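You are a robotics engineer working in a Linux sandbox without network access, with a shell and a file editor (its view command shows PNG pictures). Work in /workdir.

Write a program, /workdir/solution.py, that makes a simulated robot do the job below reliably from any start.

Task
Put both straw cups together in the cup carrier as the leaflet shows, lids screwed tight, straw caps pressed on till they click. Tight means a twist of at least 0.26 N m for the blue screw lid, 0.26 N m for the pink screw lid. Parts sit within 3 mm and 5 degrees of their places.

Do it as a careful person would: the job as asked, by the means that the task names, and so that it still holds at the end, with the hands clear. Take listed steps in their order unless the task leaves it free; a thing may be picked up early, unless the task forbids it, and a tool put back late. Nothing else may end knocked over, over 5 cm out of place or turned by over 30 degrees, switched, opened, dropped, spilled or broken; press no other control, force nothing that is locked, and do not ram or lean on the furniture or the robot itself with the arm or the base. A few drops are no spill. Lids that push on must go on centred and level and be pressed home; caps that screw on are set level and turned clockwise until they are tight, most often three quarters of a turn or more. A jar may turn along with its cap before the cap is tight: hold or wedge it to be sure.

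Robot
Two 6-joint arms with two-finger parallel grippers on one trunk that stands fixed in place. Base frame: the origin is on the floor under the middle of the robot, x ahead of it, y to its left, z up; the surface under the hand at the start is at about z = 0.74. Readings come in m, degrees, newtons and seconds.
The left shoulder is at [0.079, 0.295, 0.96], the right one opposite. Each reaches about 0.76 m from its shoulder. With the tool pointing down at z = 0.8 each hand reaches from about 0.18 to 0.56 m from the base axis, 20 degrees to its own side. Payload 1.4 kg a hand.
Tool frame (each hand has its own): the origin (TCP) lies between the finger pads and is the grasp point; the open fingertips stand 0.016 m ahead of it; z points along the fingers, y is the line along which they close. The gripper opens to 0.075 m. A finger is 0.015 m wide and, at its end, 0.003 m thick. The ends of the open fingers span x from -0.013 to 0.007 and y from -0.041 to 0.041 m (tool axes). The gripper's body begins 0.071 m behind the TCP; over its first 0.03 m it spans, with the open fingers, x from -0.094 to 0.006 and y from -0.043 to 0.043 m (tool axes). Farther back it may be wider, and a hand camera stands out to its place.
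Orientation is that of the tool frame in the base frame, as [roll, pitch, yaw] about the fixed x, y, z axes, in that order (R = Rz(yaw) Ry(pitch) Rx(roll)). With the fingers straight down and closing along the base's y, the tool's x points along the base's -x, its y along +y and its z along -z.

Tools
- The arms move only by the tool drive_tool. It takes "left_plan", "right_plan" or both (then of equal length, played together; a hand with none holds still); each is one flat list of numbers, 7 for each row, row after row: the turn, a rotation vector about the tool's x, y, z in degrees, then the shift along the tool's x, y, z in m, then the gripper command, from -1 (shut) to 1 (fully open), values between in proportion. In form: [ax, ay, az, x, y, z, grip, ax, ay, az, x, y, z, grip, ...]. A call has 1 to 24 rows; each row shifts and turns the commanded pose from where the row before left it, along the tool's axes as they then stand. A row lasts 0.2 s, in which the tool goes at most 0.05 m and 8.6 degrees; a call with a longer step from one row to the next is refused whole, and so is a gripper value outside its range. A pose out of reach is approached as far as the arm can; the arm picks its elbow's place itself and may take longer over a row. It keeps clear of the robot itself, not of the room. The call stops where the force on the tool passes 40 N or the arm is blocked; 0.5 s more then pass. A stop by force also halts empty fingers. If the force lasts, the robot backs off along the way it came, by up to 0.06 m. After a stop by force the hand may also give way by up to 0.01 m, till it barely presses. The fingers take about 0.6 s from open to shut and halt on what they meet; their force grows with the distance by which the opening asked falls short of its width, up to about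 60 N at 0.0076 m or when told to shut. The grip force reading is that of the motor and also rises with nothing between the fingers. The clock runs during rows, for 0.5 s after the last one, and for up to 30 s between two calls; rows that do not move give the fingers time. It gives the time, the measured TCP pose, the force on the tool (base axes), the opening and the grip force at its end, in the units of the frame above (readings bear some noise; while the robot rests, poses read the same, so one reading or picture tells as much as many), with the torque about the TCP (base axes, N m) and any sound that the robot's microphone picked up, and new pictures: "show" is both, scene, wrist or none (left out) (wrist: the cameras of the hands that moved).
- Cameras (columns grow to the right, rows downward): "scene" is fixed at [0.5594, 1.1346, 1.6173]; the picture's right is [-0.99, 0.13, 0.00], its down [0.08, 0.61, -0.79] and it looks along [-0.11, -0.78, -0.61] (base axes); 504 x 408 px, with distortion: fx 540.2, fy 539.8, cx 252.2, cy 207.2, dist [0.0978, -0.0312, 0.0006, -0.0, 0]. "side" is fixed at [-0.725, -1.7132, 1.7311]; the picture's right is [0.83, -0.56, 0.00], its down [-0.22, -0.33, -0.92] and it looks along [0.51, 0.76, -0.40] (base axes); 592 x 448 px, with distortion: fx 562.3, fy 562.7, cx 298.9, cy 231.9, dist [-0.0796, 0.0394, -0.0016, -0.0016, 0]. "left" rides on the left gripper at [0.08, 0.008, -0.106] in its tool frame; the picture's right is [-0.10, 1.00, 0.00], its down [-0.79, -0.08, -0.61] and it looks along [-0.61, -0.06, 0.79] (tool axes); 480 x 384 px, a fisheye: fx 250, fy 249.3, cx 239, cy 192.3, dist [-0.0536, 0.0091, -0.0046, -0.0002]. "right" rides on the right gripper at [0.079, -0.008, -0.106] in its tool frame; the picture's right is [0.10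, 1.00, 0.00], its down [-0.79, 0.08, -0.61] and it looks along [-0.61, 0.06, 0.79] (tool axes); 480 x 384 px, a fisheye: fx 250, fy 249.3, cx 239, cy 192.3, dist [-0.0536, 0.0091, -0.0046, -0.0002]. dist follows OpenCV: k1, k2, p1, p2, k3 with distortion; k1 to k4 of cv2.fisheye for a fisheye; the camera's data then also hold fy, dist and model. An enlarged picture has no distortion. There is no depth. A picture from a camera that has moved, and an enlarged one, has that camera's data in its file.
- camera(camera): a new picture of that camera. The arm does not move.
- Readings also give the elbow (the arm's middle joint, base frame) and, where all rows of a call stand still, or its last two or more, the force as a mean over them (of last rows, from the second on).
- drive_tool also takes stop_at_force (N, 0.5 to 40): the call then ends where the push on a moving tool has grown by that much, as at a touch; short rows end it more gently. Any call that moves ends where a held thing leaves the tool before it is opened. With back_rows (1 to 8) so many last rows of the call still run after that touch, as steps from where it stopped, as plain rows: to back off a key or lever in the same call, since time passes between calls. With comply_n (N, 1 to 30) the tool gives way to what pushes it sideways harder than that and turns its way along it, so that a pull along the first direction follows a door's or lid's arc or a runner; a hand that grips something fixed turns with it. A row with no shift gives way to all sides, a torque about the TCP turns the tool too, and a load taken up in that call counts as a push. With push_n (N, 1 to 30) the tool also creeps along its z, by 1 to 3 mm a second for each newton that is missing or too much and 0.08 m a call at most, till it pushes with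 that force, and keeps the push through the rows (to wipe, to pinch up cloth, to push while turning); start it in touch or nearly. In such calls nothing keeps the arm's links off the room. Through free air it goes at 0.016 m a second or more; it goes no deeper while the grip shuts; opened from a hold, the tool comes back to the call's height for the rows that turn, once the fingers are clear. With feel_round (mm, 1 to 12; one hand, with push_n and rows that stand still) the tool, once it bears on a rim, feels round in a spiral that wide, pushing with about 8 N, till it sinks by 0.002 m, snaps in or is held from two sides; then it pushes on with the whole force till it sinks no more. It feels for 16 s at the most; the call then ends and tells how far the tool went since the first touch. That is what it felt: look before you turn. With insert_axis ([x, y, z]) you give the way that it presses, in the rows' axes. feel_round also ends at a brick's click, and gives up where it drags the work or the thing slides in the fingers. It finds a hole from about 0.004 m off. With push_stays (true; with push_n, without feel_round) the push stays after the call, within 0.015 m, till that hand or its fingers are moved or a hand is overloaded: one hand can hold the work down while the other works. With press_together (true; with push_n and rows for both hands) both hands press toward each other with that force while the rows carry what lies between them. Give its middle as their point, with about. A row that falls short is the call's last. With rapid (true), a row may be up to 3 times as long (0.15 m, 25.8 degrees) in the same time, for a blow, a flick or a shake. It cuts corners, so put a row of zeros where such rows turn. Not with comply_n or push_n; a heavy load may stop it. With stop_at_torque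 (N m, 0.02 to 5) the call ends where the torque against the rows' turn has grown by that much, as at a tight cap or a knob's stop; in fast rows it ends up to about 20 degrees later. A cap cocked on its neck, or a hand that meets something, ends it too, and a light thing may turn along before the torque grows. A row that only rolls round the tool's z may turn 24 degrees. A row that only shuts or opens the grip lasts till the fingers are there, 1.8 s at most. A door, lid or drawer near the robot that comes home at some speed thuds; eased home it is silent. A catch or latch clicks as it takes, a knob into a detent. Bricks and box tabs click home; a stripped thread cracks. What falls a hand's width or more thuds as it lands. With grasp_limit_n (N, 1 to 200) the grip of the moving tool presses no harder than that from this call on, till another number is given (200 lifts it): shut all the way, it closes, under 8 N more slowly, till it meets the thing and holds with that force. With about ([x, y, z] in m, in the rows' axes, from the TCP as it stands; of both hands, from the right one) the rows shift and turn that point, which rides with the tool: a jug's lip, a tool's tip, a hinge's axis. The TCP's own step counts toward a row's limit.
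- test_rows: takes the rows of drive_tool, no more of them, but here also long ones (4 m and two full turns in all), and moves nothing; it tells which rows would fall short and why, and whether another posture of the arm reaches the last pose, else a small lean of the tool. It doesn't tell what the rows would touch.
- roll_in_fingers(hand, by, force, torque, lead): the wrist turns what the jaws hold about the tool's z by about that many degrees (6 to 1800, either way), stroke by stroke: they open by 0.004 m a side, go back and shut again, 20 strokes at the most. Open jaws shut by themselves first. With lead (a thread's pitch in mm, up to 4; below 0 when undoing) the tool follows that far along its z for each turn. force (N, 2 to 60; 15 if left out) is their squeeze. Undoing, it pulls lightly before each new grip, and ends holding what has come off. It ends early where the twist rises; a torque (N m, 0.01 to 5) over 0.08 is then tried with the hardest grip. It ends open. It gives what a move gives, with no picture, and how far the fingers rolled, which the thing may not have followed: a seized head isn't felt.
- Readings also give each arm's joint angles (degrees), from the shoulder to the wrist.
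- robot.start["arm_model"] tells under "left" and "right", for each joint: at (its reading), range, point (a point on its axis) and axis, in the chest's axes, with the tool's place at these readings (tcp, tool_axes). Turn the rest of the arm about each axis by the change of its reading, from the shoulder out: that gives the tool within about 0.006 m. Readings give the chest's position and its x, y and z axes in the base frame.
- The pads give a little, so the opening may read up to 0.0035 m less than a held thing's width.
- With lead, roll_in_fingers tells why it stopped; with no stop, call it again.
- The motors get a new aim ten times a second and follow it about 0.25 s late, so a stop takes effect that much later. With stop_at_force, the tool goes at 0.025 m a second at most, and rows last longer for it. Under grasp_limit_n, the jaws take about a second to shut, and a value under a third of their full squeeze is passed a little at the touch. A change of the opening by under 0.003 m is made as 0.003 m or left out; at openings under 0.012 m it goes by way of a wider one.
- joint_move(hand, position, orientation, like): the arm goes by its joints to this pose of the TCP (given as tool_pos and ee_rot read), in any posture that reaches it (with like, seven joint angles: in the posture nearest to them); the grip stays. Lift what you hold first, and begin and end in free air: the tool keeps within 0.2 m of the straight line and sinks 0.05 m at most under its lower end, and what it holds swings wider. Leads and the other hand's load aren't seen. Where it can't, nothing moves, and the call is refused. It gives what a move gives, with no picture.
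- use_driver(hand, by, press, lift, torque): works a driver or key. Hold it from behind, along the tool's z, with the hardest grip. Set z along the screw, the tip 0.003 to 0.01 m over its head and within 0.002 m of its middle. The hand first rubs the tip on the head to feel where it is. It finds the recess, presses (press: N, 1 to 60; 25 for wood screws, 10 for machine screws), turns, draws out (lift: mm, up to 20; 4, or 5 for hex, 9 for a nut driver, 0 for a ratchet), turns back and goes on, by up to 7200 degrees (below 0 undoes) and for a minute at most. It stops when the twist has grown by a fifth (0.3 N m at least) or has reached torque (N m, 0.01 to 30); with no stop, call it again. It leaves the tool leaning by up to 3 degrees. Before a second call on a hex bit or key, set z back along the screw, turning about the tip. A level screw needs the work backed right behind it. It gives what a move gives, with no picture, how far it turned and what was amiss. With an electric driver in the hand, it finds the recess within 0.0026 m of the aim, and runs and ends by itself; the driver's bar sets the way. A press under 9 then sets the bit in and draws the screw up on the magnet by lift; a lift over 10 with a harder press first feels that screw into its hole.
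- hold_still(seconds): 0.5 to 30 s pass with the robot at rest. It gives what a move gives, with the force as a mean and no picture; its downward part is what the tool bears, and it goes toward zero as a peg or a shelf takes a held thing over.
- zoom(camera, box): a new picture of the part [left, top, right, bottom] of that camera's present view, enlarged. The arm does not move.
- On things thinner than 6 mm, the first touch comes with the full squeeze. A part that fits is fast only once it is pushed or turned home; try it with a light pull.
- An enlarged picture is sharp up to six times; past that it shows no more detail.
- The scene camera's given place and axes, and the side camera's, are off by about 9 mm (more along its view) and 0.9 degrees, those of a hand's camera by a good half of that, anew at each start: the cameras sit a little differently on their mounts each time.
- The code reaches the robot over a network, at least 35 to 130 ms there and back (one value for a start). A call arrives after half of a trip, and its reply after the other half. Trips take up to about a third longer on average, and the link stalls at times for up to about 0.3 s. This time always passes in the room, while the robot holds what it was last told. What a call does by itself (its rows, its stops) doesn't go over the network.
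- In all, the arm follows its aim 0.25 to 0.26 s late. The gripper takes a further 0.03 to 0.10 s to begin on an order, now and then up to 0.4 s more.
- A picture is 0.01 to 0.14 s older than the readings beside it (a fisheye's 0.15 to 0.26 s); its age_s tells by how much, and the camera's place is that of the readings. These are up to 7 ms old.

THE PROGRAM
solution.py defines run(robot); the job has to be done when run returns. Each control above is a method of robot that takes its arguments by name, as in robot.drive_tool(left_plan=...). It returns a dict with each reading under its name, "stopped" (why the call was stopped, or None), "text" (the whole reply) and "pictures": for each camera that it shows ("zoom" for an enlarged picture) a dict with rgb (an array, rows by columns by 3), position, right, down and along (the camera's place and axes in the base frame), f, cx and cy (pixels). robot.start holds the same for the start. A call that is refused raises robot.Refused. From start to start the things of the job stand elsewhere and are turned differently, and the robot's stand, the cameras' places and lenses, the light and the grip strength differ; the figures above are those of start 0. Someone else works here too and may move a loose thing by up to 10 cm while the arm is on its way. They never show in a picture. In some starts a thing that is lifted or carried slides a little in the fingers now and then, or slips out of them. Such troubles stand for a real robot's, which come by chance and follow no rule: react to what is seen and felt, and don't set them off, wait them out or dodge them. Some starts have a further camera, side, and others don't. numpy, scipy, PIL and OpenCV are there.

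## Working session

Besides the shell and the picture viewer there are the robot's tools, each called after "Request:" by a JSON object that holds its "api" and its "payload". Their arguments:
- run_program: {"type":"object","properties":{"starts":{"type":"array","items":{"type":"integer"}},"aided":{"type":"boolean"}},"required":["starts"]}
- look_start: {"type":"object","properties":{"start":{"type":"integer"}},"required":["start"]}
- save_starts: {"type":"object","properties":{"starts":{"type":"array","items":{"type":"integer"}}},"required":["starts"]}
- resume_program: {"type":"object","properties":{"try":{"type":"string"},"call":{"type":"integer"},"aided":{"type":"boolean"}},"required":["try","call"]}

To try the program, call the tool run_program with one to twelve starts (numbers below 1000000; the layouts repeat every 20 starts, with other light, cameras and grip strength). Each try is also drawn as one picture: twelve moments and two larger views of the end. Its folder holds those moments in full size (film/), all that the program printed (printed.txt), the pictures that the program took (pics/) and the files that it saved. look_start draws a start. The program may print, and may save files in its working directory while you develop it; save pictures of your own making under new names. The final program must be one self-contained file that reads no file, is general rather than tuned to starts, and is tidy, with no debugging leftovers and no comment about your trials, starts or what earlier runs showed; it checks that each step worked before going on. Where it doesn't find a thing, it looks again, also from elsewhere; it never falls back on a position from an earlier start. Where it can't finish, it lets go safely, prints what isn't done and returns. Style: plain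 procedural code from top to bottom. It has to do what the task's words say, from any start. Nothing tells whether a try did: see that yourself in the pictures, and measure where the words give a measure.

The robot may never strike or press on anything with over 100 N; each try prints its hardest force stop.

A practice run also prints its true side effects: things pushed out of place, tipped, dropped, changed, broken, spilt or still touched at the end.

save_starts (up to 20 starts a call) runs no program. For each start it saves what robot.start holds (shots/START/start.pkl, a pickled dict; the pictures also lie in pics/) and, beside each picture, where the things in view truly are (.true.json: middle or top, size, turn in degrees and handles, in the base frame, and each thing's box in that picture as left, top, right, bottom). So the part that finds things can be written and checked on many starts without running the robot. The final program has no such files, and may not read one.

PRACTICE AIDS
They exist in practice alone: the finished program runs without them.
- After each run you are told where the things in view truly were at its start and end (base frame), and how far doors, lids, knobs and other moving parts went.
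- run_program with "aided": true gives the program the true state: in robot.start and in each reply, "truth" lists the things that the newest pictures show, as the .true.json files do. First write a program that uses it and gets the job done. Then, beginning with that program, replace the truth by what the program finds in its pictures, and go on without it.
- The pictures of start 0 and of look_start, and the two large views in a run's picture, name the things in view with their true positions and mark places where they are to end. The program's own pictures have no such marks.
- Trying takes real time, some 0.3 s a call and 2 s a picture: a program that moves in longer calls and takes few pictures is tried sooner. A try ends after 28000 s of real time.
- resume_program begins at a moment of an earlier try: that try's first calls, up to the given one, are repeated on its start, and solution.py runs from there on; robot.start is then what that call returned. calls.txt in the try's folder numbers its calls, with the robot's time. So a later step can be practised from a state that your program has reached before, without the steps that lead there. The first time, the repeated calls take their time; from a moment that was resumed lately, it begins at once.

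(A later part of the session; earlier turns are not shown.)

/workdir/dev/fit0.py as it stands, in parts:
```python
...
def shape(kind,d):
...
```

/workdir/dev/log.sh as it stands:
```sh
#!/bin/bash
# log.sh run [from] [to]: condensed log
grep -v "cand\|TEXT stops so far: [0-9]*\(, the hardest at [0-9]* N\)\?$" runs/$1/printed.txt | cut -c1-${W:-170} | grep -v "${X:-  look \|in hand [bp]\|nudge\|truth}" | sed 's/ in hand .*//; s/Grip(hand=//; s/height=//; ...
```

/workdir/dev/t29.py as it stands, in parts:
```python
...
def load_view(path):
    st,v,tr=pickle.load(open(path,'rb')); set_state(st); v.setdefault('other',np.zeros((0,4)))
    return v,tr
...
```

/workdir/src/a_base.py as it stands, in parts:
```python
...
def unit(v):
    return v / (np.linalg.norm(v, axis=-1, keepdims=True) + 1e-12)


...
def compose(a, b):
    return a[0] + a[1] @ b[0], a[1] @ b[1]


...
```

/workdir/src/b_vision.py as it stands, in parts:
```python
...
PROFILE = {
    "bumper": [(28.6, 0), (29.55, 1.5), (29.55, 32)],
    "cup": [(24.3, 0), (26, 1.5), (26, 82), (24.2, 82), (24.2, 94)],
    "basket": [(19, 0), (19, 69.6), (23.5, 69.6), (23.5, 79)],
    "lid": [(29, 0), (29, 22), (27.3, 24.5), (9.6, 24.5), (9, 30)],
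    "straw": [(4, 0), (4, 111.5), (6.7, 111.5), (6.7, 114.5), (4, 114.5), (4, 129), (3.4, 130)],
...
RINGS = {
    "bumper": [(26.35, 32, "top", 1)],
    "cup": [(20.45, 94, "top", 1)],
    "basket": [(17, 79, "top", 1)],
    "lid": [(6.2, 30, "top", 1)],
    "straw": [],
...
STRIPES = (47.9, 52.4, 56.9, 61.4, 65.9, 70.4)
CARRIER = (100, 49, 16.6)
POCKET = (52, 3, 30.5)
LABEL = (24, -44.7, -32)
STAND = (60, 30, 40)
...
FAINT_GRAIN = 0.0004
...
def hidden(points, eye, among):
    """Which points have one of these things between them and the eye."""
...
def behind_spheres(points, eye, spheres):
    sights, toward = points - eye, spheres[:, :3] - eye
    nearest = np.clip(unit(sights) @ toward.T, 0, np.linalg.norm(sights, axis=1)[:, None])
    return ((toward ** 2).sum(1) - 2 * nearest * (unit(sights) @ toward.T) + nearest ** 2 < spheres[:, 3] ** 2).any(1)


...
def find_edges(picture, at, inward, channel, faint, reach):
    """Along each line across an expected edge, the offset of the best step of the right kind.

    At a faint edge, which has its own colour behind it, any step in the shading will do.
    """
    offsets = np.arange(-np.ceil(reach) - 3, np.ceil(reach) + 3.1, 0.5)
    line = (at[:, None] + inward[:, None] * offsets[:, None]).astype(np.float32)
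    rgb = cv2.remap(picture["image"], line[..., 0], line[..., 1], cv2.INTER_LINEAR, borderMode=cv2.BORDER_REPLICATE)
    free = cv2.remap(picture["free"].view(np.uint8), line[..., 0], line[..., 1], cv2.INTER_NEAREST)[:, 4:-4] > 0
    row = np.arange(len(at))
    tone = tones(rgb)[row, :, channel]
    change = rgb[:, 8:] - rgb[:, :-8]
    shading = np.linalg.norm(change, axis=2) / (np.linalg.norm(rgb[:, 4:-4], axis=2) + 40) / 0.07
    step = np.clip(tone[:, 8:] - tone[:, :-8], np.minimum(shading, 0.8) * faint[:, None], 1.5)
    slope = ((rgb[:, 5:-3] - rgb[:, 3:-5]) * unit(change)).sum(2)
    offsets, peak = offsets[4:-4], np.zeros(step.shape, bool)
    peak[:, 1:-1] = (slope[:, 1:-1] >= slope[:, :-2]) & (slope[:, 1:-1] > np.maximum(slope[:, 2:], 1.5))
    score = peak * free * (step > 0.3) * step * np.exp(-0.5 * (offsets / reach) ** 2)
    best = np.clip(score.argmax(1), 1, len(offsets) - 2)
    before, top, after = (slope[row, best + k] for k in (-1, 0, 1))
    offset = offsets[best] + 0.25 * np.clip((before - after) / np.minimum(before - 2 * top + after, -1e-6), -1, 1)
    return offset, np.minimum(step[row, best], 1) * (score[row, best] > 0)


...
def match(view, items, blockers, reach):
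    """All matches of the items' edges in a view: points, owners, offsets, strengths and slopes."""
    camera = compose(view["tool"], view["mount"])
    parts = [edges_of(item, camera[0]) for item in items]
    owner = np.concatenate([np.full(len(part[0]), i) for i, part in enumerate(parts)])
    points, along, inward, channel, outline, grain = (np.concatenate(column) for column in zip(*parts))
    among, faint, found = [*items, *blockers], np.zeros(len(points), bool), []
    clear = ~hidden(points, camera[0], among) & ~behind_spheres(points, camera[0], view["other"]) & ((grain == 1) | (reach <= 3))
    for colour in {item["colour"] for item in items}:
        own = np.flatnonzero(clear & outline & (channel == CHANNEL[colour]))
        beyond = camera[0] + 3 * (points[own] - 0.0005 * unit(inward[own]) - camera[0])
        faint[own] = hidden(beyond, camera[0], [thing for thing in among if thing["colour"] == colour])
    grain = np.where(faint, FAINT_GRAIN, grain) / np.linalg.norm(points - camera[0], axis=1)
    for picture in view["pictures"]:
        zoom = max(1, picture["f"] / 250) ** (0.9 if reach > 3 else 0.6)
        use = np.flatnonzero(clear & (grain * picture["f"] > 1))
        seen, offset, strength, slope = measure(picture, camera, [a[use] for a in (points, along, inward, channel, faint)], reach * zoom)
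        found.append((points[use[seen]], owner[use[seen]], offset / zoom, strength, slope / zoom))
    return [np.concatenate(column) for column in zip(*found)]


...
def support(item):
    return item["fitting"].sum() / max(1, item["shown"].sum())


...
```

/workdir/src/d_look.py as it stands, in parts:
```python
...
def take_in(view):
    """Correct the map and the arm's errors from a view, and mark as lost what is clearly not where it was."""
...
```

View /workdir/v/s.jpg

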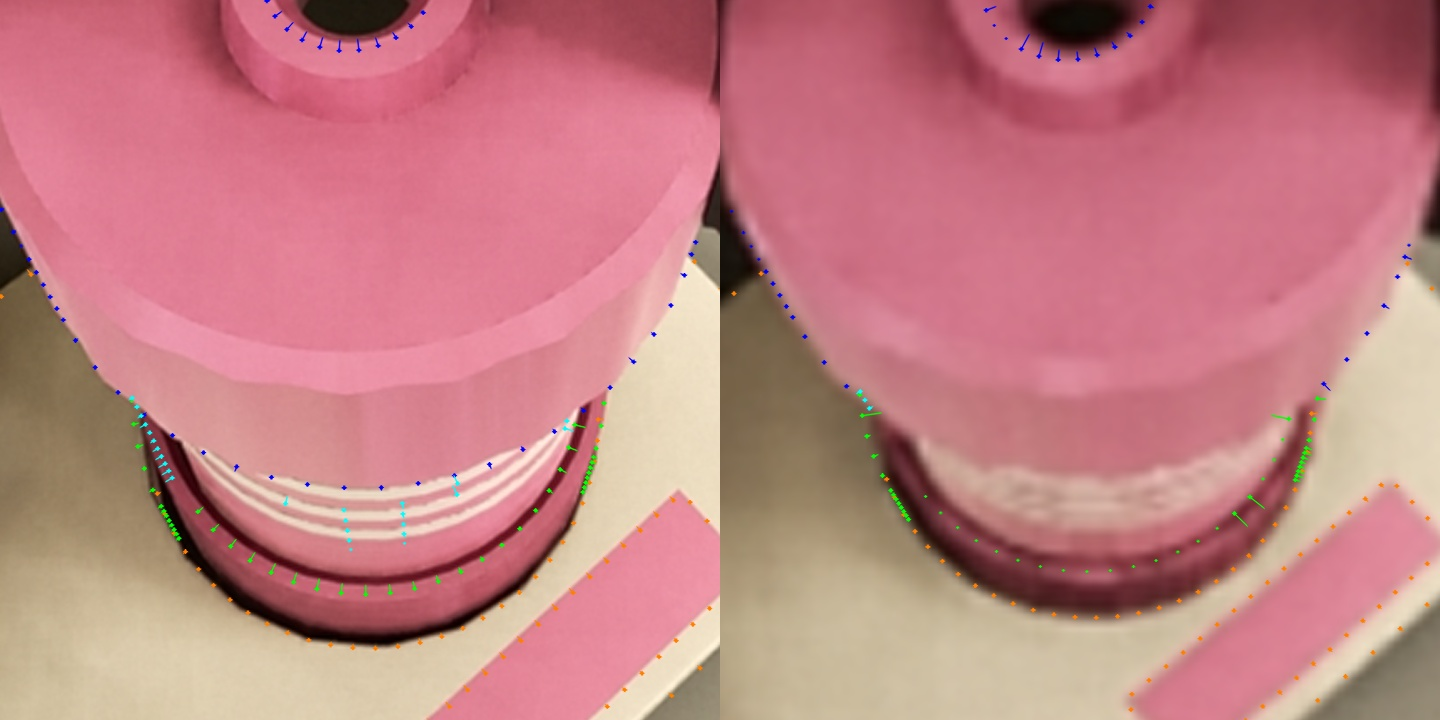

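```bash
cd /workdir; export OMP_NUM_THREADS=1 OPENBLAS_NUM_THREADS=1; X='TEXT' W=150 dev/log.sh 019_start45 | grep -n -i "cup\|STATE" | head -40; grep -h -o '"name": "[a-z ]*", "centre[^}]*size": [^]]*]' shots/5/pics/000_scene.true.json | sed 's/"centre.*"size/size/' | sort -u; python3 -c "
import json
for t in json.load(open('/workdir/shots/5/pics/000_scene.true.json'))['things']: print(t['name'],t['size'],t.get('foot_top_z'))"
```

```text
1:[15 13s] STATE surveyed
3:[19 42s]   look r innov [-0.2  0.3 -0.1  0.1 -2.5 -1.6] carrier:160/1.0 bbumper:292/0.8 bcup:19/0.8 blid:52/0.9 bcap:36/1.0 
6:[26 48s]   look r innov [-0.   0.1  0.  -0.7  0.4 -1.4] carrier:155/1.0 bbumper:237/0.7 bcup:10/0.9 blid:19/1.0 bcap:35/0.9 
10:        truth blue bumper [0.457, -0.089] z0.773 yaw 156 t1 | cup carrier [0.452, -0.14] z0.74 yaw -90 t0
13:        truth blue bumper [0.457, -0.088] z0.761 yaw 156 t2 | cup carrier [0.452, -0.14] z0.74 yaw -90 t0
16:        truth blue bumper [0.453, -0.09] z0.749 yaw 156 t3 | cup carrier [0.452, -0.14] z0.74 yaw -90 t0
19:[41 59s] STATE blue bumper False
22:[41 59s] STATE blue bumper True
25:[44 65s]   look r innov [ 0.6  0.1  0.6  2.5  1.4 -1. ] stand:20/0.9 pbumper:292/0.7 pcup:154/0.9 pbasket:77/0.9 pstraw:10/0.8 
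26:[46 67s]   look r innov [-0.  -0.  -0.   0.7  0.7 -0.2] pbumper:146/0.8 pcup:91/0.8 pbasket:66/1.0 
28:[51 71s]   look r innov [ 0.1  0.3 -0.1 -0.7  0.1 -1.1] stand:15/1.0 pbumper:225/0.7 pcup:150/0.8 pbasket:72/1.0 pcap:42/0.9 
32:        truth pink bumper [0.453, -0.189] z0.771 yaw 60 t2 | cup carrier [0.452, -0.14] z0.74 yaw -90 t0
35:        truth pink bumper [0.457, -0.193] z0.759 yaw 59 t1 | cup carrier [0.452, -0.14] z0.74 yaw -90 t0
39:        truth pink bumper [0.457, -0.192] z0.759 yaw 59 t1 | cup carrier [0.452, -0.14] z0.74 yaw -90 t0
40:[64 81s]   look r innov [-0.   0.   0.  -0.1  0.2 -0.1] carrier:273/0.9 stand:49/0.8 bbumper:71/0.7 bbasket:111/0.6 blid:36/1.0 pbumper:167/0.6 pcup:1
42:        truth pink bumper [0.453, -0.193] z0.748 yaw 60 t3 | cup carrier [0.451, -0.14] z0.74 yaw -90 t0
45:[69 85s] STATE pink bumper False
48:[69 85s] STATE pink bumper True
50:[69 85s] plan blue cup 0.4 'right', 0.066, tilt=-5) 45 None
51:[72 90s]   look r innov [ 0.2 -0.4  0.2  1.  -0.2  1.2] carrier:202/1.0 stand:35/0.8 bbumper:108/0.6 bcup:343/0.8 bcap:36/0.8 pbumper:53/0.8 
52:[74 92s]   look r innov [ 0.1  0.   0.1 -0.3  0.5  0. ] carrier:162/1.0 stand:19/0.9 bbumper:108/0.7 bcup:158/0.7 bcap:37/0.9 pbumper:18/0.9 
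54:[80 98s]   look r innov [ 0.   0.   0.1 -0.4  0.6 -0.8] carrier:206/1.0 stand:31/0.9 bbumper:108/0.7 bcup:219/0.8 bcap:36/0.9 pbumper:50/0.8 
56:[83 102s]   look r innov [-0.4 -0.1  0.3  0.4 -0.3 -2.4] carrier:269/0.9 stand:17/0.8 bbumper:112/0.6 bcup:188/0.7 bbasket:15/1.0 bstraw:16/1.0 pbumpe
57:[83 102s] align blue cup [-2.04 -5.91  9.1 ] 0.8
58:        truth blue cup [0.453, -0.093] z0.787 yaw -102 t1 | blue bumper [0.453, -0.089] z0.745 yaw 156 t0
62:[90 108s]   look r innov [-0.1 -0.1 -0.3  0.6 -1.4  0. ] carrier:276/0.9 stand:17/1.0 bbumper:120/0.7 bcup:186/0.8 bbasket:22/1.0 bstraw:14/0.9 pbumpe
63:[90 108s] align blue cup [ 2.77 -0.89  4.59] 0.7
64:        truth blue cup [0.456, -0.089] z0.782 yaw -101 t0 | blue bumper [0.453, -0.089] z0.745 yaw 156 t0
68:[95 112s]   look r innov [ 0.  -0.1  0.   0.6 -0.1  0.2] carrier:268/0.9 stand:16/0.9 bbumper:108/0.5 bcup:185/0.7 bbasket:26/1.0 bstraw:10/1.0 pbumpe
69:[95 112s] align blue cup [-0.46 -0.25  2.11] 0.7
70:        truth blue cup [0.452, -0.089] z0.779 yaw -100 t1 | blue bumper [0.453, -0.089] z0.745 yaw 156 t0
71:[99 115s]   look r innov [ 0.  -0.  -0.   0.   0.1  0. ] carrier:252/0.9 stand:14/0.9 bbumper:92/0.4 bcup:160/0.7 bbasket:21/1.0 pbumper:71/0.6 pcup:1
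72:[99 115s] entering blue cup [-0.75 -0.89 -3.48] [-2.  -1.   2.4]
73:        truth blue cup [0.451, -0.09] z0.774 yaw -100 t1 | blue bumper [0.453, -0.089] z0.745 yaw 156 t2
74:[100 117s] down blue cup [ 2.14 -0.07  3.76] [ 0.1 -1.   1.2]
75:[101 118s] down blue cup [1.76 0.54 3.95] [-0.3 -0.3  1.1]
77:[104 119s]   look r innov [ 0.1 -0.1 -0.   0.5  0.1 -0.9] carrier:268/0.9 stand:17/0.8 bbumper:112/0.8 bcup:187/0.7 bbasket:31/1.0 bstraw:17/1.0 pbump
78:[104 119s] align blue cup [-5.15 -2.91 17.22] 0.4
79:        truth blue cup [0.453, -0.088] z0.795 yaw -101 t0 | blue bumper [0.453, -0.088] z0.745 yaw 157 t0
83:[111 126s]   look r innov [-0.1  0.1 -0.  -0.2 -0.2  0.2] carrier:256/1.0 stand:16/0.9 bbumper:114/0.7 bcup:185/0.8 bbasket:26/1.0 pbumper:83/0.7 pcup
"name": "blue bumper", size": [0.059, 0.059, 0.032]
"name": "blue cup", size": [0.052, 0.052, 0.094]
"name": "blue screw lid", size": [0.057, 0.057, 0.03]
"name": "blue straw cap", size": [0.018, 0.018, 0.024]
"name": "blue straw", size": [0.014, 0.014, 0.13]
"name": "cup carrier", size": [0.2, 0.098, 0.017]
"name": "fruit basket", size": [0.046, 0.046, 0.079]
"name": "pink bumper", size": [0.059, 0.059, 0.032]
"name": "pink cup", size": [0.052, 0.052, 0.094]
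"name": "pink screw lid", size": [0.057, 0.057, 0.03]
"name": "pink straw cap", size": [0.018, 0.018, 0.024]
"name": "pink straw", size": [0.014, 0.014, 0.13]
"name": "straw stand", size": [0.12, 0.06, 0.04]
cup carrier [0.2, 0.098, 0.017] [0.74, 0.757]
blue bumper [0.059, 0.059, 0.032] [0.74, 0.772]
blue cup [0.052, 0.052, 0.094] [0.74, 0.834]
fruit basket [0.046, 0.046, 0.079] [0.74, 0.819]
blue straw [0.014, 0.014, 0.13] [0.745, 0.875]
pink bumper [0.059, 0.059, 0.032] [0.74, 0.772]
pink cup [0.052, 0.052, 0.094] [0.74, 0.834]
fruit basket [0.046, 0.046, 0.079] [0.74, 0.819]
pink straw [0.014, 0.014, 0.13] [0.745, 0.875]
blue screw lid [0.057, 0.057, 0.03] [0.74, 0.77]
blue straw cap [0.018, 0.018, 0.024] [0.74, 0.758]
pink screw lid [0.057, 0.057, 0.03] [0.74, 0.77]
pink straw cap [0.018, 0.018, 0.024] [0.74, 0.758]
straw stand [0.12, 0.06, 0.04] [0.74, 0.78]
```

```bash
cd /workdir; export OMP_NUM_THREADS=1 OPENBLAS_NUM_THREADS=1; python3 dev/t43.py 019_start45 72:1:blue_cup:60:60 90:1:blue_cup:10:45 104:1:blue_cup:50:50 51:1:pink_bumper:20:45 2>&1 | tail -3
```

```text
(no output)
```

View /workdir/v/s.jpg

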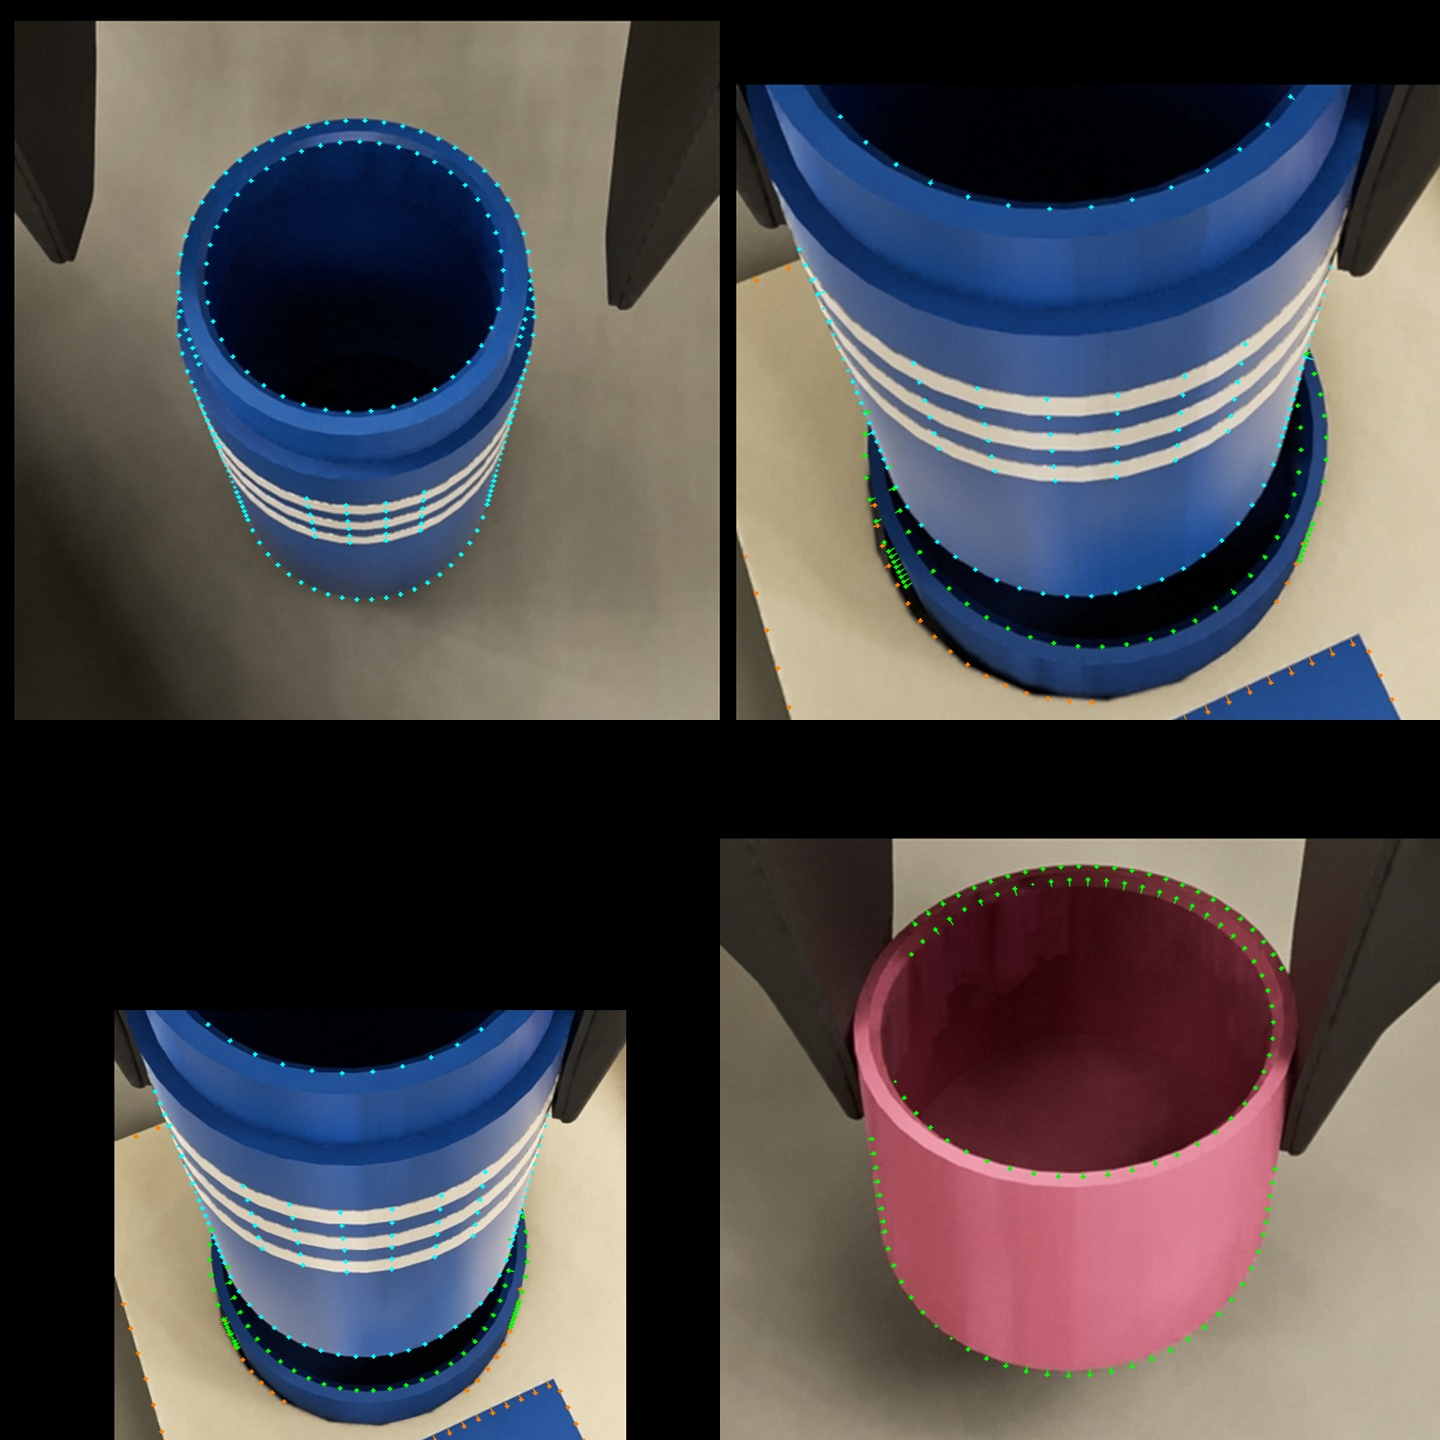

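```bash
cd /workdir; export OMP_NUM_THREADS=1 OPENBLAS_NUM_THREADS=1; python3 - <<'P'
def sub(path,a,b):
    s=open(path).read(); assert s.count(a)==1,(path,a); open(path,'w').write(s.replace(a,b))
sub('src/b_vision.py','''    step = np.clip(tone[:, 8:] - tone[:, :-8], np.minimum(shading, 0.8) * faint[:, None], 1.5)
''','''    step = np.where(faint[:, None], np.minimum(shading, 0.8), np.clip(tone[:, 8:] - tone[:, :-8], 0, 1.5))
''')
sub('src/b_vision.py','''    clear = ~hidden(points, camera[0], among) & ~behind_spheres(points, camera[0], view["other"]) & ((grain == 1) | (reach <= 3))
''','''    clear = ~hidden(points, camera[0], among) & ~behind_spheres(points, camera[0], view["other"])
''')
sub('src/b_vision.py','''    grain = np.where(faint, FAINT_GRAIN, grain) / np.linalg.norm(points - camera[0], axis=1)
''','''    if reach > 3:
        clear &= (grain == 1) & ~(faint & np.array([bool(item.get("tied")) for item in items])[owner])
    grain = np.where(faint, FAINT_GRAIN, grain) / np.linalg.norm(points - camera[0], axis=1)
''')
P
cat > dev/t44.py <<'P'
exec(open('/workdir/dev/t29.py').read())
# residuals of each model edge in the enlargements
for a in sys.argv:
    if '=' in a: exec(a)
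G={}
for run_ in [a for a in sys.argv[1:] if a[0]=='0']:
    for f in sorted(glob.glob(f'/workdir/runs/{run_}/view_*.pkl')):
        n=int(f[-7:-4])
        if run_=='019_start40' and (137<=n<=142 or 320<n<355) or run_=='020_start45' and n>556: continue
        v,tr=load_view(f)
        if len(v['raw'])<2: continue
        take_in(v); items=LAST['items']; eye=compose(v['tool'],v['mount'])[0]
        for pic in v['pictures'][1:]:
            P,own,off,st,sl=match(dict(v,pictures=[pic]),items,[],3)
            for p,w,o,g,s in zip(P,own,off,st,sl):
                it=items[w]; k=it['kind']
                if g<.3 or support(it)<.45 or k=='bumper' and it['held']: continue
                R=it['pose'][1]; l=1000*(p-it['pose'][0])@R; s=s@R/1000
                if k=='carrier':
                    r=np.hypot(abs(l[0])-POCKET[0],l[1]-POCKET[1])
                    if abs(r-POCKET[2])<.01: key=('pocket',); d=[np.array([(abs(l[0])-POCKET[0])*np.sign(l[0]),l[1]-POCKET[1],0])/r,np.array([np.sign(l[0]),0,0]),np.array([0,1.,0])]
                    elif abs(s[0])>abs(s[1]) and (abs(abs(l[0])-CARRIER[0])<.01 or abs(abs(abs(l[0])-POCKET[0])-LABEL[0])<.01): key=('x',round(abs(l[0]),1)); d=[np.array([np.sign(l[0]),0,0])]
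                    else: key=('y',round(l[1],1)); d=[np.array([0,1.,0])]
                    if key[0]=='y' and not any(abs(l[1]-y)<.01 for y in (*LABEL[1:],CARRIER[1],-CARRIER[1])): continue
                elif k in PROFILE:
                    r=np.hypot(*l[:2]); rad=np.array([*l[:2],0])/r
                    hs=[h for _,h in PROFILE[k]]+[h for _,h,*_ in RINGS[k]]+list(STRIPES)*(k=='cup')
                    if min(abs(np.array(hs)-l[2]))<.01:
                        e=1000*(eye-it['pose'][0])@R; key=(round(r,1),round(l[2],1),'near' if rad@unit(e*[1,1,0])>0 else 'far'); d=[rad]
                    else: key=(round(r,1),'sil'); d=[rad]
                else: continue
                G.setdefault((k,*key),[]).append([o,*[s@x for x in d]])
for key in sorted(G,key=str):
    A=np.array(G[key])
    if len(A)<25: continue
    x=np.zeros(A.shape[1]-1)
    for _ in range(10):
        r=A[:,0]-A[:,1:]@x; w=1/(1+(r/.7)**2); x=np.linalg.solve((A[:,1:].T*w)@A[:,1:]+1e-3*np.eye(len(x)),(A[:,1:].T*w)@A[:,0])
    print(key,len(A),x.round(2),'mad mm',np.round(np.median(abs(r))/np.sqrt((A[:,1]**2).mean()),2))
P
(python3 dev/t36.py 019_start40 019_start45 020_start45 | tail -12) & python3 dev/t44.py 019_start40 019_start45 020_start45 > /tmp/t44.txt; wait; cat /tmp/t44.txt
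```

```text
020_start45 502 blue straw -16.3 [ 1.2 -0.3 -6.3] 0.6 [0] 
bumper     12 mean [-0.3  0.  -0.2] sd [0.4 0.6 1.2] xy rms 0.77 max 1.1
bumper in  4 mean [ 0.6 -0.4 -0.7] sd [0.7 0.7 0.7] xy rms 1.21 max 1.7
cup        15 mean [ 0.8  0.4 -1.3] sd [0.7 0.3 0.7] xy rms 1.13 max 2.2
cup in     5 mean [ 1.5 -0.1 -0.1] sd [0.4 0.3 1.1] xy rms 1.62 max 2.0
basket     15 mean [ 1.8 -0.8 -0.7] sd [0.7 0.6 0.9] xy rms 2.21 max 3.6
basket in  9 mean [ 1.2 -0.1 -0.8] sd [0.8 0.9 0.5] xy rms 1.73 max 2.9
lid        19 mean [ 0.8 -1.2  0.7] sd [0.6 0.9 0.6] xy rms 1.82 max 2.6
lid in     3 mean [ 0.9 -0.7  1.6] sd [1.  1.4 0.9] xy rms 2.06 max 2.7
straw      8 mean [ 0.7 -0.3 -2.3] sd [1.7 0.4 3.3] xy rms 1.89 max 3.2
straw in   4 mean [ 0.5 -0.3 -3.5] sd [1.6 0.3 3.4] xy rms 1.7 max 2.7
all xy 1.67 z 1.91 base unseen 1 of 94 22s
('basket', 17.0, 79.0, 'far') 153 [0.13] mad mm 0.07
('basket', 17.0, 79.0, 'near') 221 [-0.] mad mm 0.13
('basket', 19.0, 'sil') 1062 [0.02] mad mm 0.15
('basket', 19.0, 0.0, 'near') 426 [-0.26] mad mm 0.4
('basket', 23.5, 'sil') 61 [0.02] mad mm 0.08
('basket', 23.5, 69.6, 'near') 490 [-0.11] mad mm 0.18
('basket', 23.5, 79.0, 'far') 196 [0.06] mad mm 0.08
('basket', 23.5, 79.0, 'near') 26 [-0.01] mad mm 0.08
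('bumper', 26.3, 32.0, 'far') 126 [-0.05] mad mm 0.12
('bumper', 26.3, 32.0, 'near') 790 [0.32] mad mm 0.41
('bumper', 26.4, 32.0, 'far') 163 [-0.08] mad mm 0.15
('bumper', 26.4, 32.0, 'near') 1376 [0.33] mad mm 0.4
('bumper', 28.6, -0.0, 'near') 35 [-0.08] mad mm 0.24
('bumper', 29.5, 'sil') 484 [0.03] mad mm 0.28
('bumper', 29.5, 1.5, 'near') 36 [-0.24] mad mm 0.17
('bumper', 29.5, 32.0, 'far') 234 [0.4] mad mm 0.46
('bumper', 29.5, 32.0, 'near') 236 [-0.09] mad mm 0.17
('bumper', 29.6, 'sil') 906 [0.01] mad mm 0.29
('bumper', 29.6, 1.5, 'near') 70 [-0.37] mad mm 0.2
('bumper', 29.6, 32.0, 'far') 409 [0.33] mad mm 0.36
('bumper', 29.6, 32.0, 'near') 373 [-0.12] mad mm 0.17
('cap', 4.5, -0.0, 'far') 37 [-0.51] mad mm 0.09
('cap', 4.5, 0.0, 'near') 36 [-0.39] mad mm 0.17
('cap', 5.3, 24.0, 'far') 55 [-0.18] mad mm 1.11
('cap', 9.0, 'sil') 165 [0.07] mad mm 0.41
('cap', 9.0, 0.0, 'far') 34 [0.73] mad mm 0.53
('cap', 9.0, 0.0, 'near') 113 [0.12] mad mm 0.41
('cap', 9.0, 19.0, 'far') 45 [-0.13] mad mm 0.43
('carrier', 'pocket') 2905 [-0.01 -0.02  0.01] mad mm 0.25
('carrier', 'x', 100.0) 959 [-0.05] mad mm 0.23
('carrier', 'x', 28.0) 234 [0.15] mad mm 0.29
('carrier', 'x', 76.0) 239 [0.05] mad mm 0.31
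('carrier', 'y', -32.0) 1020 [0.43] mad mm 0.24
('carrier', 'y', -44.7) 856 [-0.06] mad mm 0.26
('carrier', 'y', -49.0) 726 [0.12] mad mm 0.23
('carrier', 'y', 49.0) 1039 [0.3] mad mm 0.24
('cup', 20.4, 94.0, 'far') 159 [0.06] mad mm 0.14
('cup', 20.4, 94.0, 'near') 491 [0.02] mad mm 0.14
('cup', 20.5, 94.0, 'far') 104 [0.05] mad mm 0.13
('cup', 20.5, 94.0, 'near') 319 [0.03] mad mm 0.13
('cup', 24.2, 'sil') 319 [-0.39] mad mm 0.17
('cup', 24.2, 94.0, 'far') 389 [-0.11] mad mm 0.3
('cup', 24.2, 94.0, 'near') 114 [-0.36] mad mm 0.2
('cup', 26.0, 'sil') 2933 [-0.05] mad mm 0.18
('cup', 26.0, 1.5, 'near') 562 [-0.03] mad mm 0.12
('cup', 26.0, 47.9, 'near') 784 [-0.01] mad mm 0.07
('cup', 26.0, 52.4, 'near') 816 [0.] mad mm 0.07
('cup', 26.0, 56.9, 'near') 859 [-0.04] mad mm 0.05
('cup', 26.0, 61.4, 'near') 885 [-0.] mad mm 0.07
('cup', 26.0, 65.9, 'near') 880 [-0.05] mad mm 0.06
('cup', 26.0, 70.4, 'near') 883 [0.01] mad mm 0.08
('cup', 26.0, 82.0, 'far') 156 [0.09] mad mm 0.09
('cup', 26.0, 82.0, 'near') 182 [-0.1] mad mm 0.08
('lid', 27.3, 24.5, 'far') 771 [0.28] mad mm 0.2
('lid', 29.0, 'sil') 743 [0.05] mad mm 0.14
('lid', 29.0, 0.0, 'near') 1509 [-0.] mad mm 0.18
('lid', 29.0, 22.0, 'far') 629 [0.3] mad mm 0.17
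('lid', 29.0, 22.0, 'near') 215 [0.02] mad mm 0.15
('lid', 6.2, 30.0, 'far') 554 [-0.07] mad mm 0.09
('lid', 6.2, 30.0, 'near') 910 [-0.17] mad mm 0.13
('lid', 9.0, 30.0, 'far') 726 [0.02] mad mm 0.12
('straw', 3.4, 130.0, 'far') 31 [0.08] mad mm 0.12
('straw', 4.0, 'sil') 679 [-0.04] mad mm 0.15
('straw', 4.0, -0.0, 'near') 140 [-0.05] mad mm 0.06
('straw', 6.7, 'sil') 36 [-0.] mad mm 0.08
('straw', 6.7, 111.5, 'near') 73 [0.] mad mm 0.11
('straw', 6.7, 114.5, 'far') 52 [0.08] mad mm 0.12
```

```bash
cd /workdir; export OMP_NUM_THREADS=1 OPENBLAS_NUM_THREADS=1; python3 - <<'P'
def sub(path,a,b):
    s=open(path).read(); assert s.count(a)==1,(path,a); open(path,'w').write(s.replace(a,b))
sub('src/b_vision.py','(26, 82), (24.2, 82), (24.2, 94)]','(26, 82), (23.9, 82), (23.9, 94)]')
sub('src/b_vision.py','LABEL = (24, -44.7, -32)','LABEL = (24, -44.7, -31.4)')
P
python3 dev/t36.py 019_start40 019_start45 -p | grep "basket\|cup"; python3 dev/t43.py 019_start45 177:1:blue_basket:20:40 177:0:blue_basket:45:70 168:1:blue_basket:20:45 168:0:blue_basket:45:70; ls runs/019_start45 | grep view_1[5-9] | tr '\n' ' '
```

```text
019_start40 106 blue cup 12.5 [ 1.8  0.6 -2.5] 0.1 [1] 
019_start40 111 blue cup 2.1 [ 1.3  0.4 -1.9] 0.0 [1] 
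019_start40 114 blue cup 0.7 [ 1.7  0.7 -2.3] 0.5 [1] 
019_start40 117 blue cup -5.8 [ 2.   0.6 -0.8] 1.3 [2] 
019_start40 147 pink cup 1.4 [ 0.6  0.6 -0.6] 1.2 [2] 
019_start40 153 pink cup 9.5 [-0.6  0.2 -0.5] 1.2 [0] 
019_start40 158 pink cup -0.5 [-0.1  0.3 -0.5] 0.4 [1] 
019_start40 163 pink cup 9.6 [ 0.8  1.  -1.4] 0.3 [1] 
019_start40 171 pink cup -4.0 [ 1.1 -0.3  0. ] 1.5 [2] 
019_start40 190 blue basket 16.9 [ 2.2 -0.5 -1.6] 1.1 [1] 
019_start40 196 blue basket 0.0 [ 2.9 -0.9 -1.5] 1.6 [2] 
019_start40 201 blue basket 4.1 [ 2.8 -1.1 -2.4] 0.8 [1] 
019_start40 204 blue basket -7.5 [ 0.7 -0.  -1. ] 2.5 [2] 
019_start40 207 blue basket -18.2 [ 2.6 -1.6 -1.7] 0.8 [0] 
019_start40 267 pink basket 13.2 [ 0.4 -0.6 -0.3] 1.1 [1] 
019_start40 272 pink basket 1.8 [ 1.1 -0.3  0.3] 0.5 [1] 
019_start40 275 pink basket -5.1 [ 0.9  0.4 -0.6] 1.3 [2] 
019_start40 278 pink basket -17.1 [ 0.6  0.5 -0.6] 0.3 [1] 
019_start45 83 blue cup 8.8 [ 0.2  0.5 -1.2] 0.9 [1] 
019_start45 90 blue cup 3.9 [ 1.1  0.  -2.1] 0.7 [0] 
019_start45 95 blue cup 1.5 [ 1.3  0.2 -1.5] 0.7 [1] 
019_start45 99 blue cup -4.0 [ 1.6 -0.1 -1. ] 0.6 [1] 
019_start45 104 blue cup 17.1 [ 0.7 -0.1 -0.9] 0.6 [0] 
019_start45 111 blue cup 3.1 [ 0.2  0.  -1.9] 0.2 [1] 
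019_start45 114 blue cup 3.8 [ 0.9 -0.1 -1.2] 0.3 [1] 
019_start45 118 blue cup -4.8 [ 1.6 -0.4 -0.8] 1.0 [2] 
019_start45 140 pink cup 17.6 [ 1.1  0.6 -0.4] 0.5 [0] 
019_start45 145 pink cup 1.0 [ 1.   0.5 -1. ] 0.4 [1] 
019_start45 149 pink cup -5.0 [ 1.9 -0.3  2. ] 0.9 [2] 
019_start45 168 blue basket 14.2 [ 2.4 -1.  -0.3] 0.4 [1] 
019_start45 174 blue basket 2.5 [ 1.8 -1.2 -1. ] 0.5 [0] 
019_start45 177 blue basket 1.9 [ 3.3 -1.6 -0.6] 0.6 [1] 
019_start45 181 blue basket 3.5 [ 2.2 -0.9 -1. ] 0.6 [1] 
019_start45 185 blue basket -3.8 [ 1.9 -0.7 -1.3] 1.2 [1] 
019_start45 188 blue basket 12.8 [ 2.4 -1.  -1.7] 1.6 [1] 
019_start45 193 blue basket 0.0 [ 1.6 -1.1 -1.5] 0.1 [0] 
019_start45 198 blue basket 5.9 [ 1.8 -1.7 -1.6] 0.4 [0] 
019_start45 203 blue basket 5.0 [ 1.7 -1.3 -1.5] 0.5 [0] 
019_start45 207 blue basket -8.8 [ 1.6 -0.7 -1.3] 1.3 [2] 
019_start45 210 blue basket -22.8 [ 2.6 -1.1 -1.3] 0.2 [1] 
019_start45 228 pink basket 15.4 [0.8 0.6 0.9] 1.2 [0] 
019_start45 234 pink basket 1.4 [1.  0.  0.9] 0.1 [1] 
019_start45 237 pink basket -5.6 [ 0.2  1.3 -0.1] 1.8 [2] 
019_start45 240 pink basket -15.7 [ 0.7  0.8 -0.2] 0.2 [1] 
cup        15 mean [ 0.8  0.4 -1.3] sd [0.6 0.3 0.7] xy rms 1.13 max 1.9
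cup in     5 mean [ 1.7 -0.1 -0.1] sd [0.3 0.4 1.1] xy rms 1.72 max 2.1
basket     15 mean [ 1.9 -0.8 -0.9] sd [0.8 0.6 1. ] xy rms 2.3 max 3.7
basket in  9 mean [ 1.3 -0.1 -0.9] sd [0.8 0.9 0.5] xy rms 1.81 max 3.0
view_154.pkl view_158.pkl view_160.pkl view_165.pkl view_168.pkl view_174.pkl view_177.pkl view_181.pkl view_185.pkl view_188.pkl view_193.pkl view_198.pkl 
```

View /workdir/v/s.jpg

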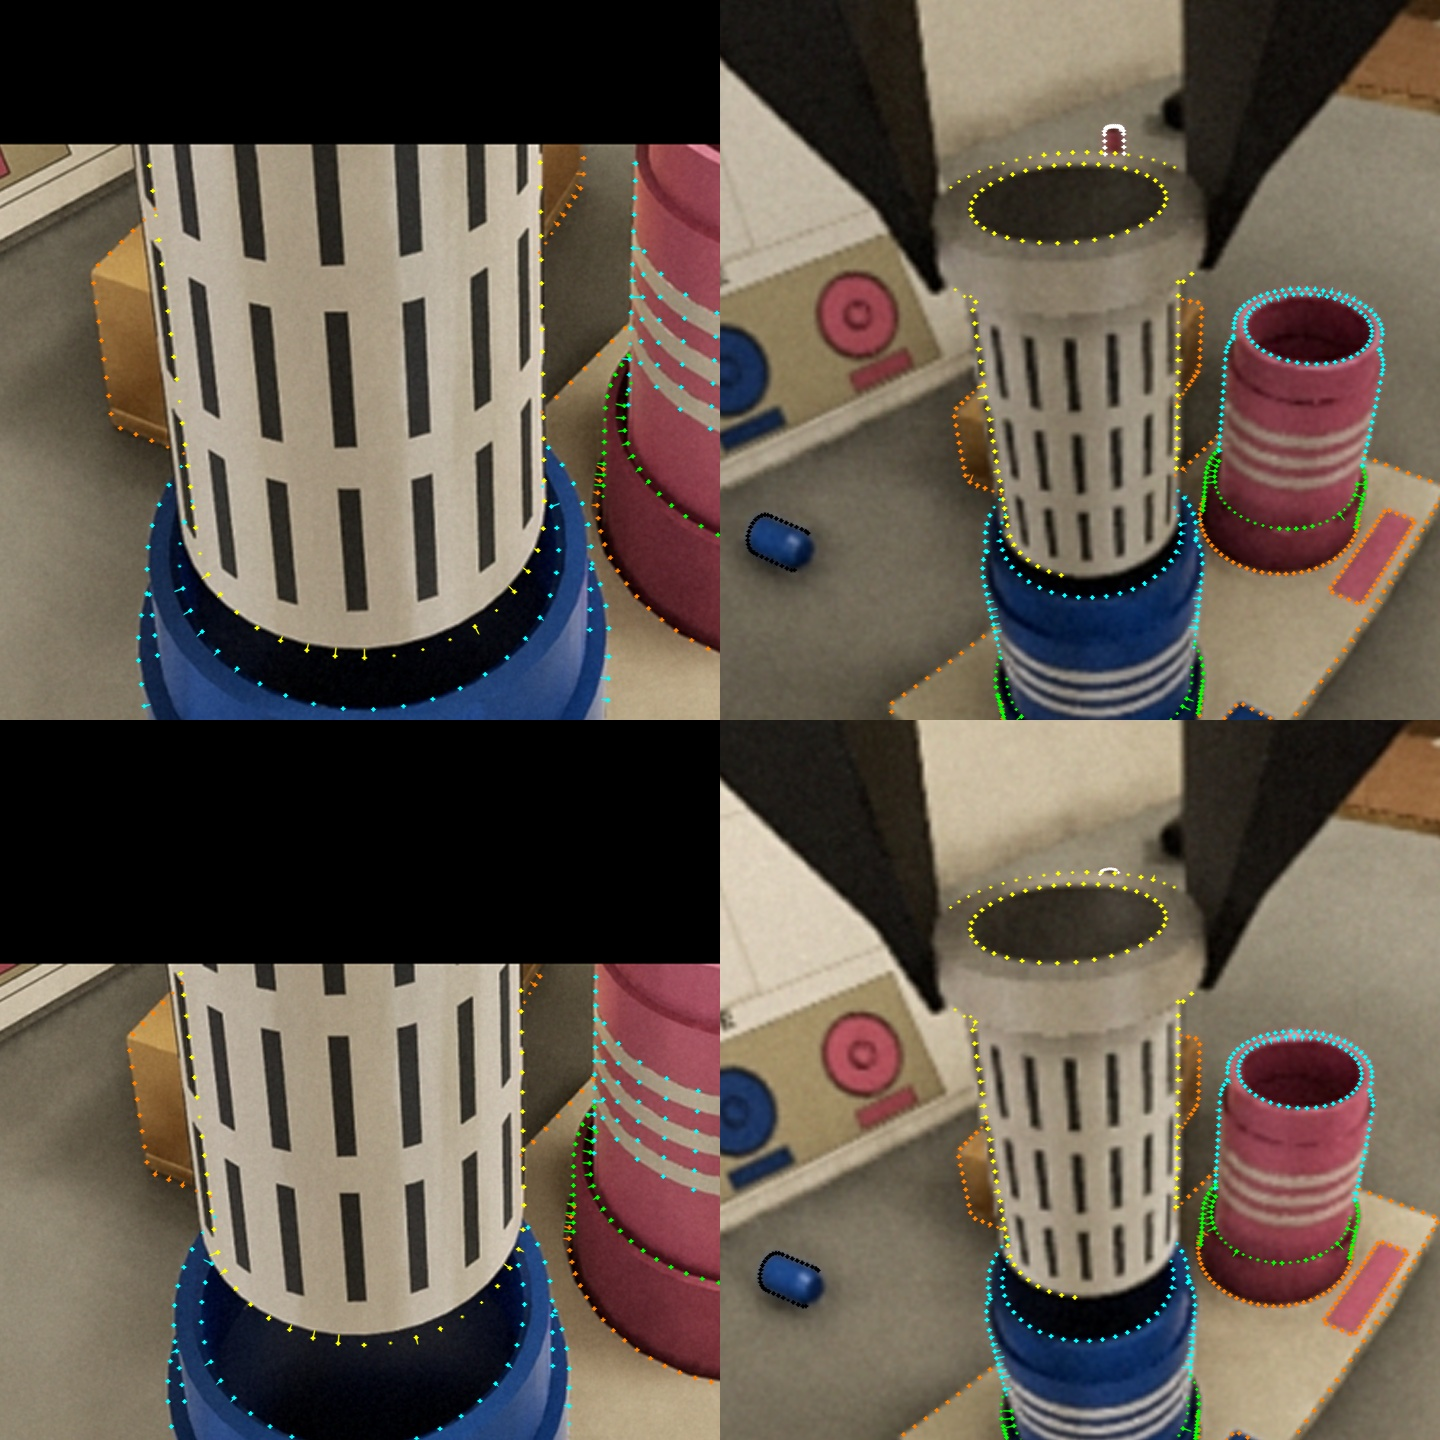

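```bash
cd /workdir; export OMP_NUM_THREADS=1 OPENBLAS_NUM_THREADS=1; python3 dev/t42.py 019_start45 168 177 203 228| cut -c1-120;  python3 dev/t42.py 019_start40 111 196| cut -c1-120
```

```text
168 {'name': 'cup carrier', 'centre': [0.451, -0.14, 0.748], 'size': [0.2, 0.098, 0.017], 'yaw': -90.0, 'tilt': 0, 'foot
yaw -91.22937953136481 eye [-143.06  -86.83  252.07]
  blue bumper  [-53.3   2.1  21. ] [-53.   2.  21.] 0 [0.745, 0.777]
  blue cup     [-53.4   2.   56. ] [-53.   1.  56.] 0 [0.749, 0.843]
  blue basket  [-52.    1.  156.7] [-54.  -1. 157.] 1 [0.858, 0.937]
  pink bumper  [52.1  3.1 21. ] [53.  3. 21.] 0 [0.745, 0.777]
  pink cup     [52.5  2.7 56.1] [53.  3. 56.] 0 [0.749, 0.843]
177 {'name': 'cup carrier', 'centre': [0.451, -0.14, 0.748], 'size': [0.2, 0.098, 0.017], 'yaw': -90.0, 'tilt': 0, 'foot
yaw -91.1748167600992 eye [-144.32  -83.42  239.27]
  blue bumper  [-53.5   1.7  21. ] [-53.   2.  21.] 0 [0.745, 0.777]
  blue cup     [-53.5   1.9  56. ] [-53.   1.  56.] 0 [0.749, 0.843]
  blue basket  [-52.    3.  144.3] [-55.   1. 145.] 1 [0.846, 0.925]
  pink bumper  [51.9  2.9 21. ] [53.  3. 21.] 0 [0.745, 0.777]
  pink cup     [52.2  2.6 56. ] [53.  3. 56.] 0 [0.749, 0.843]
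203 {'name': 'cup carrier', 'centre': [0.451, -0.14, 0.748], 'size': [0.2, 0.098, 0.017], 'yaw': -90.0, 'tilt': 0, 'foot
yaw -91.22266234051442 eye [-142.46  -85.86  241.58]
  blue bumper  [-53.4   1.7  21. ] [-53.   2.  21.] 0 [0.745, 0.777]
  blue cup     [-53.5   1.6  55.9] [-53.   1.  56.] 0 [0.749, 0.843]
  blue basket  [-51.4   2.9 147.4] [-53.   2. 149.] 0 [0.849, 0.928]
  pink bumper  [52.   2.9 21. ] [53.  3. 21.] 0 [0.745, 0.777]
  pink cup     [52.2  2.5 56. ] [53.  3. 56.] 0 [0.749, 0.843]
228 {'name': 'cup carrier', 'centre': [0.451, -0.14, 0.748], 'size': [0.2, 0.098, 0.017], 'yaw': -90.0, 'tilt': 0, 'foot
yaw -91.23619875857425 eye [ 88.8  -88.02 298.35]
  blue bumper  [-52.8   2.4  21. ] [-53.   2.  21.] 0 [0.745, 0.777]
  blue cup     [-53.    2.2  56. ] [-53.   1.  56.] 0 [0.749, 0.843]
  blue basket  [-53.    2.1  72.8] [-53.   2.  72.] 0 [0.773, 0.852]
  pink bumper  [53.1  2.4 21. ] [53.  3. 21.] 0 [0.745, 0.777]
  pink cup     [53.2  2.8 56. ] [53.  3. 56.] 0 [0.749, 0.843]
  pink basket  [ 50.3   3.3 157.9] [ 51.   3. 157.] 0 [0.858, 0.937]
111 {'name': 'cup carrier', 'centre': [0.38, -0.088, 0.748], 'size': [0.2, 0.098, 0.017], 'yaw': 174.0, 'tilt': 0, 'foot
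yaw 172.26387073416103 eye [ 35.77 -69.66 177.78]
  blue bumper  [-50.7   1.5  21. ] [-51.5   1.6  21. ] 0 [0.745, 0.777]
  blue cup     [-52.8   0.9  86.1] [-52.3   0.5  88. ] 1 [0.781, 0.876]
  pink bumper  [52.2  2.1 21. ] [52.1  1.5 21. ] 0 [0.745, 0.777]
196 {'name': 'cup carrier', 'centre': [0.38, -0.088, 0.748], 'size': [0.2, 0.098, 0.017], 'yaw': 174.0, 'tilt': 0, 'foot
yaw 172.7601138804573 eye [ 41.98 -75.53 242.48]
  blue bumper  [-50.8   1.7  21. ] [-50.5   1.7  21. ] 0 [0.745, 0.777]
  blue cup     [-51.1   1.6  56. ] [-51.5   1.6  56. ] 0 [0.749, 0.843]
  blue basket  [-50.4   1.4 142.5] [-49.1  -1.1 144. ] 2 [0.844, 0.925]
  pink bumper  [53.   2.6 21. ] [53.1  1.6 21. ] 0 [0.745, 0.777]
  pink cup     [53.1  2.5 56. ] [53.   2.6 56. ] 0 [0.749, 0.843]
```

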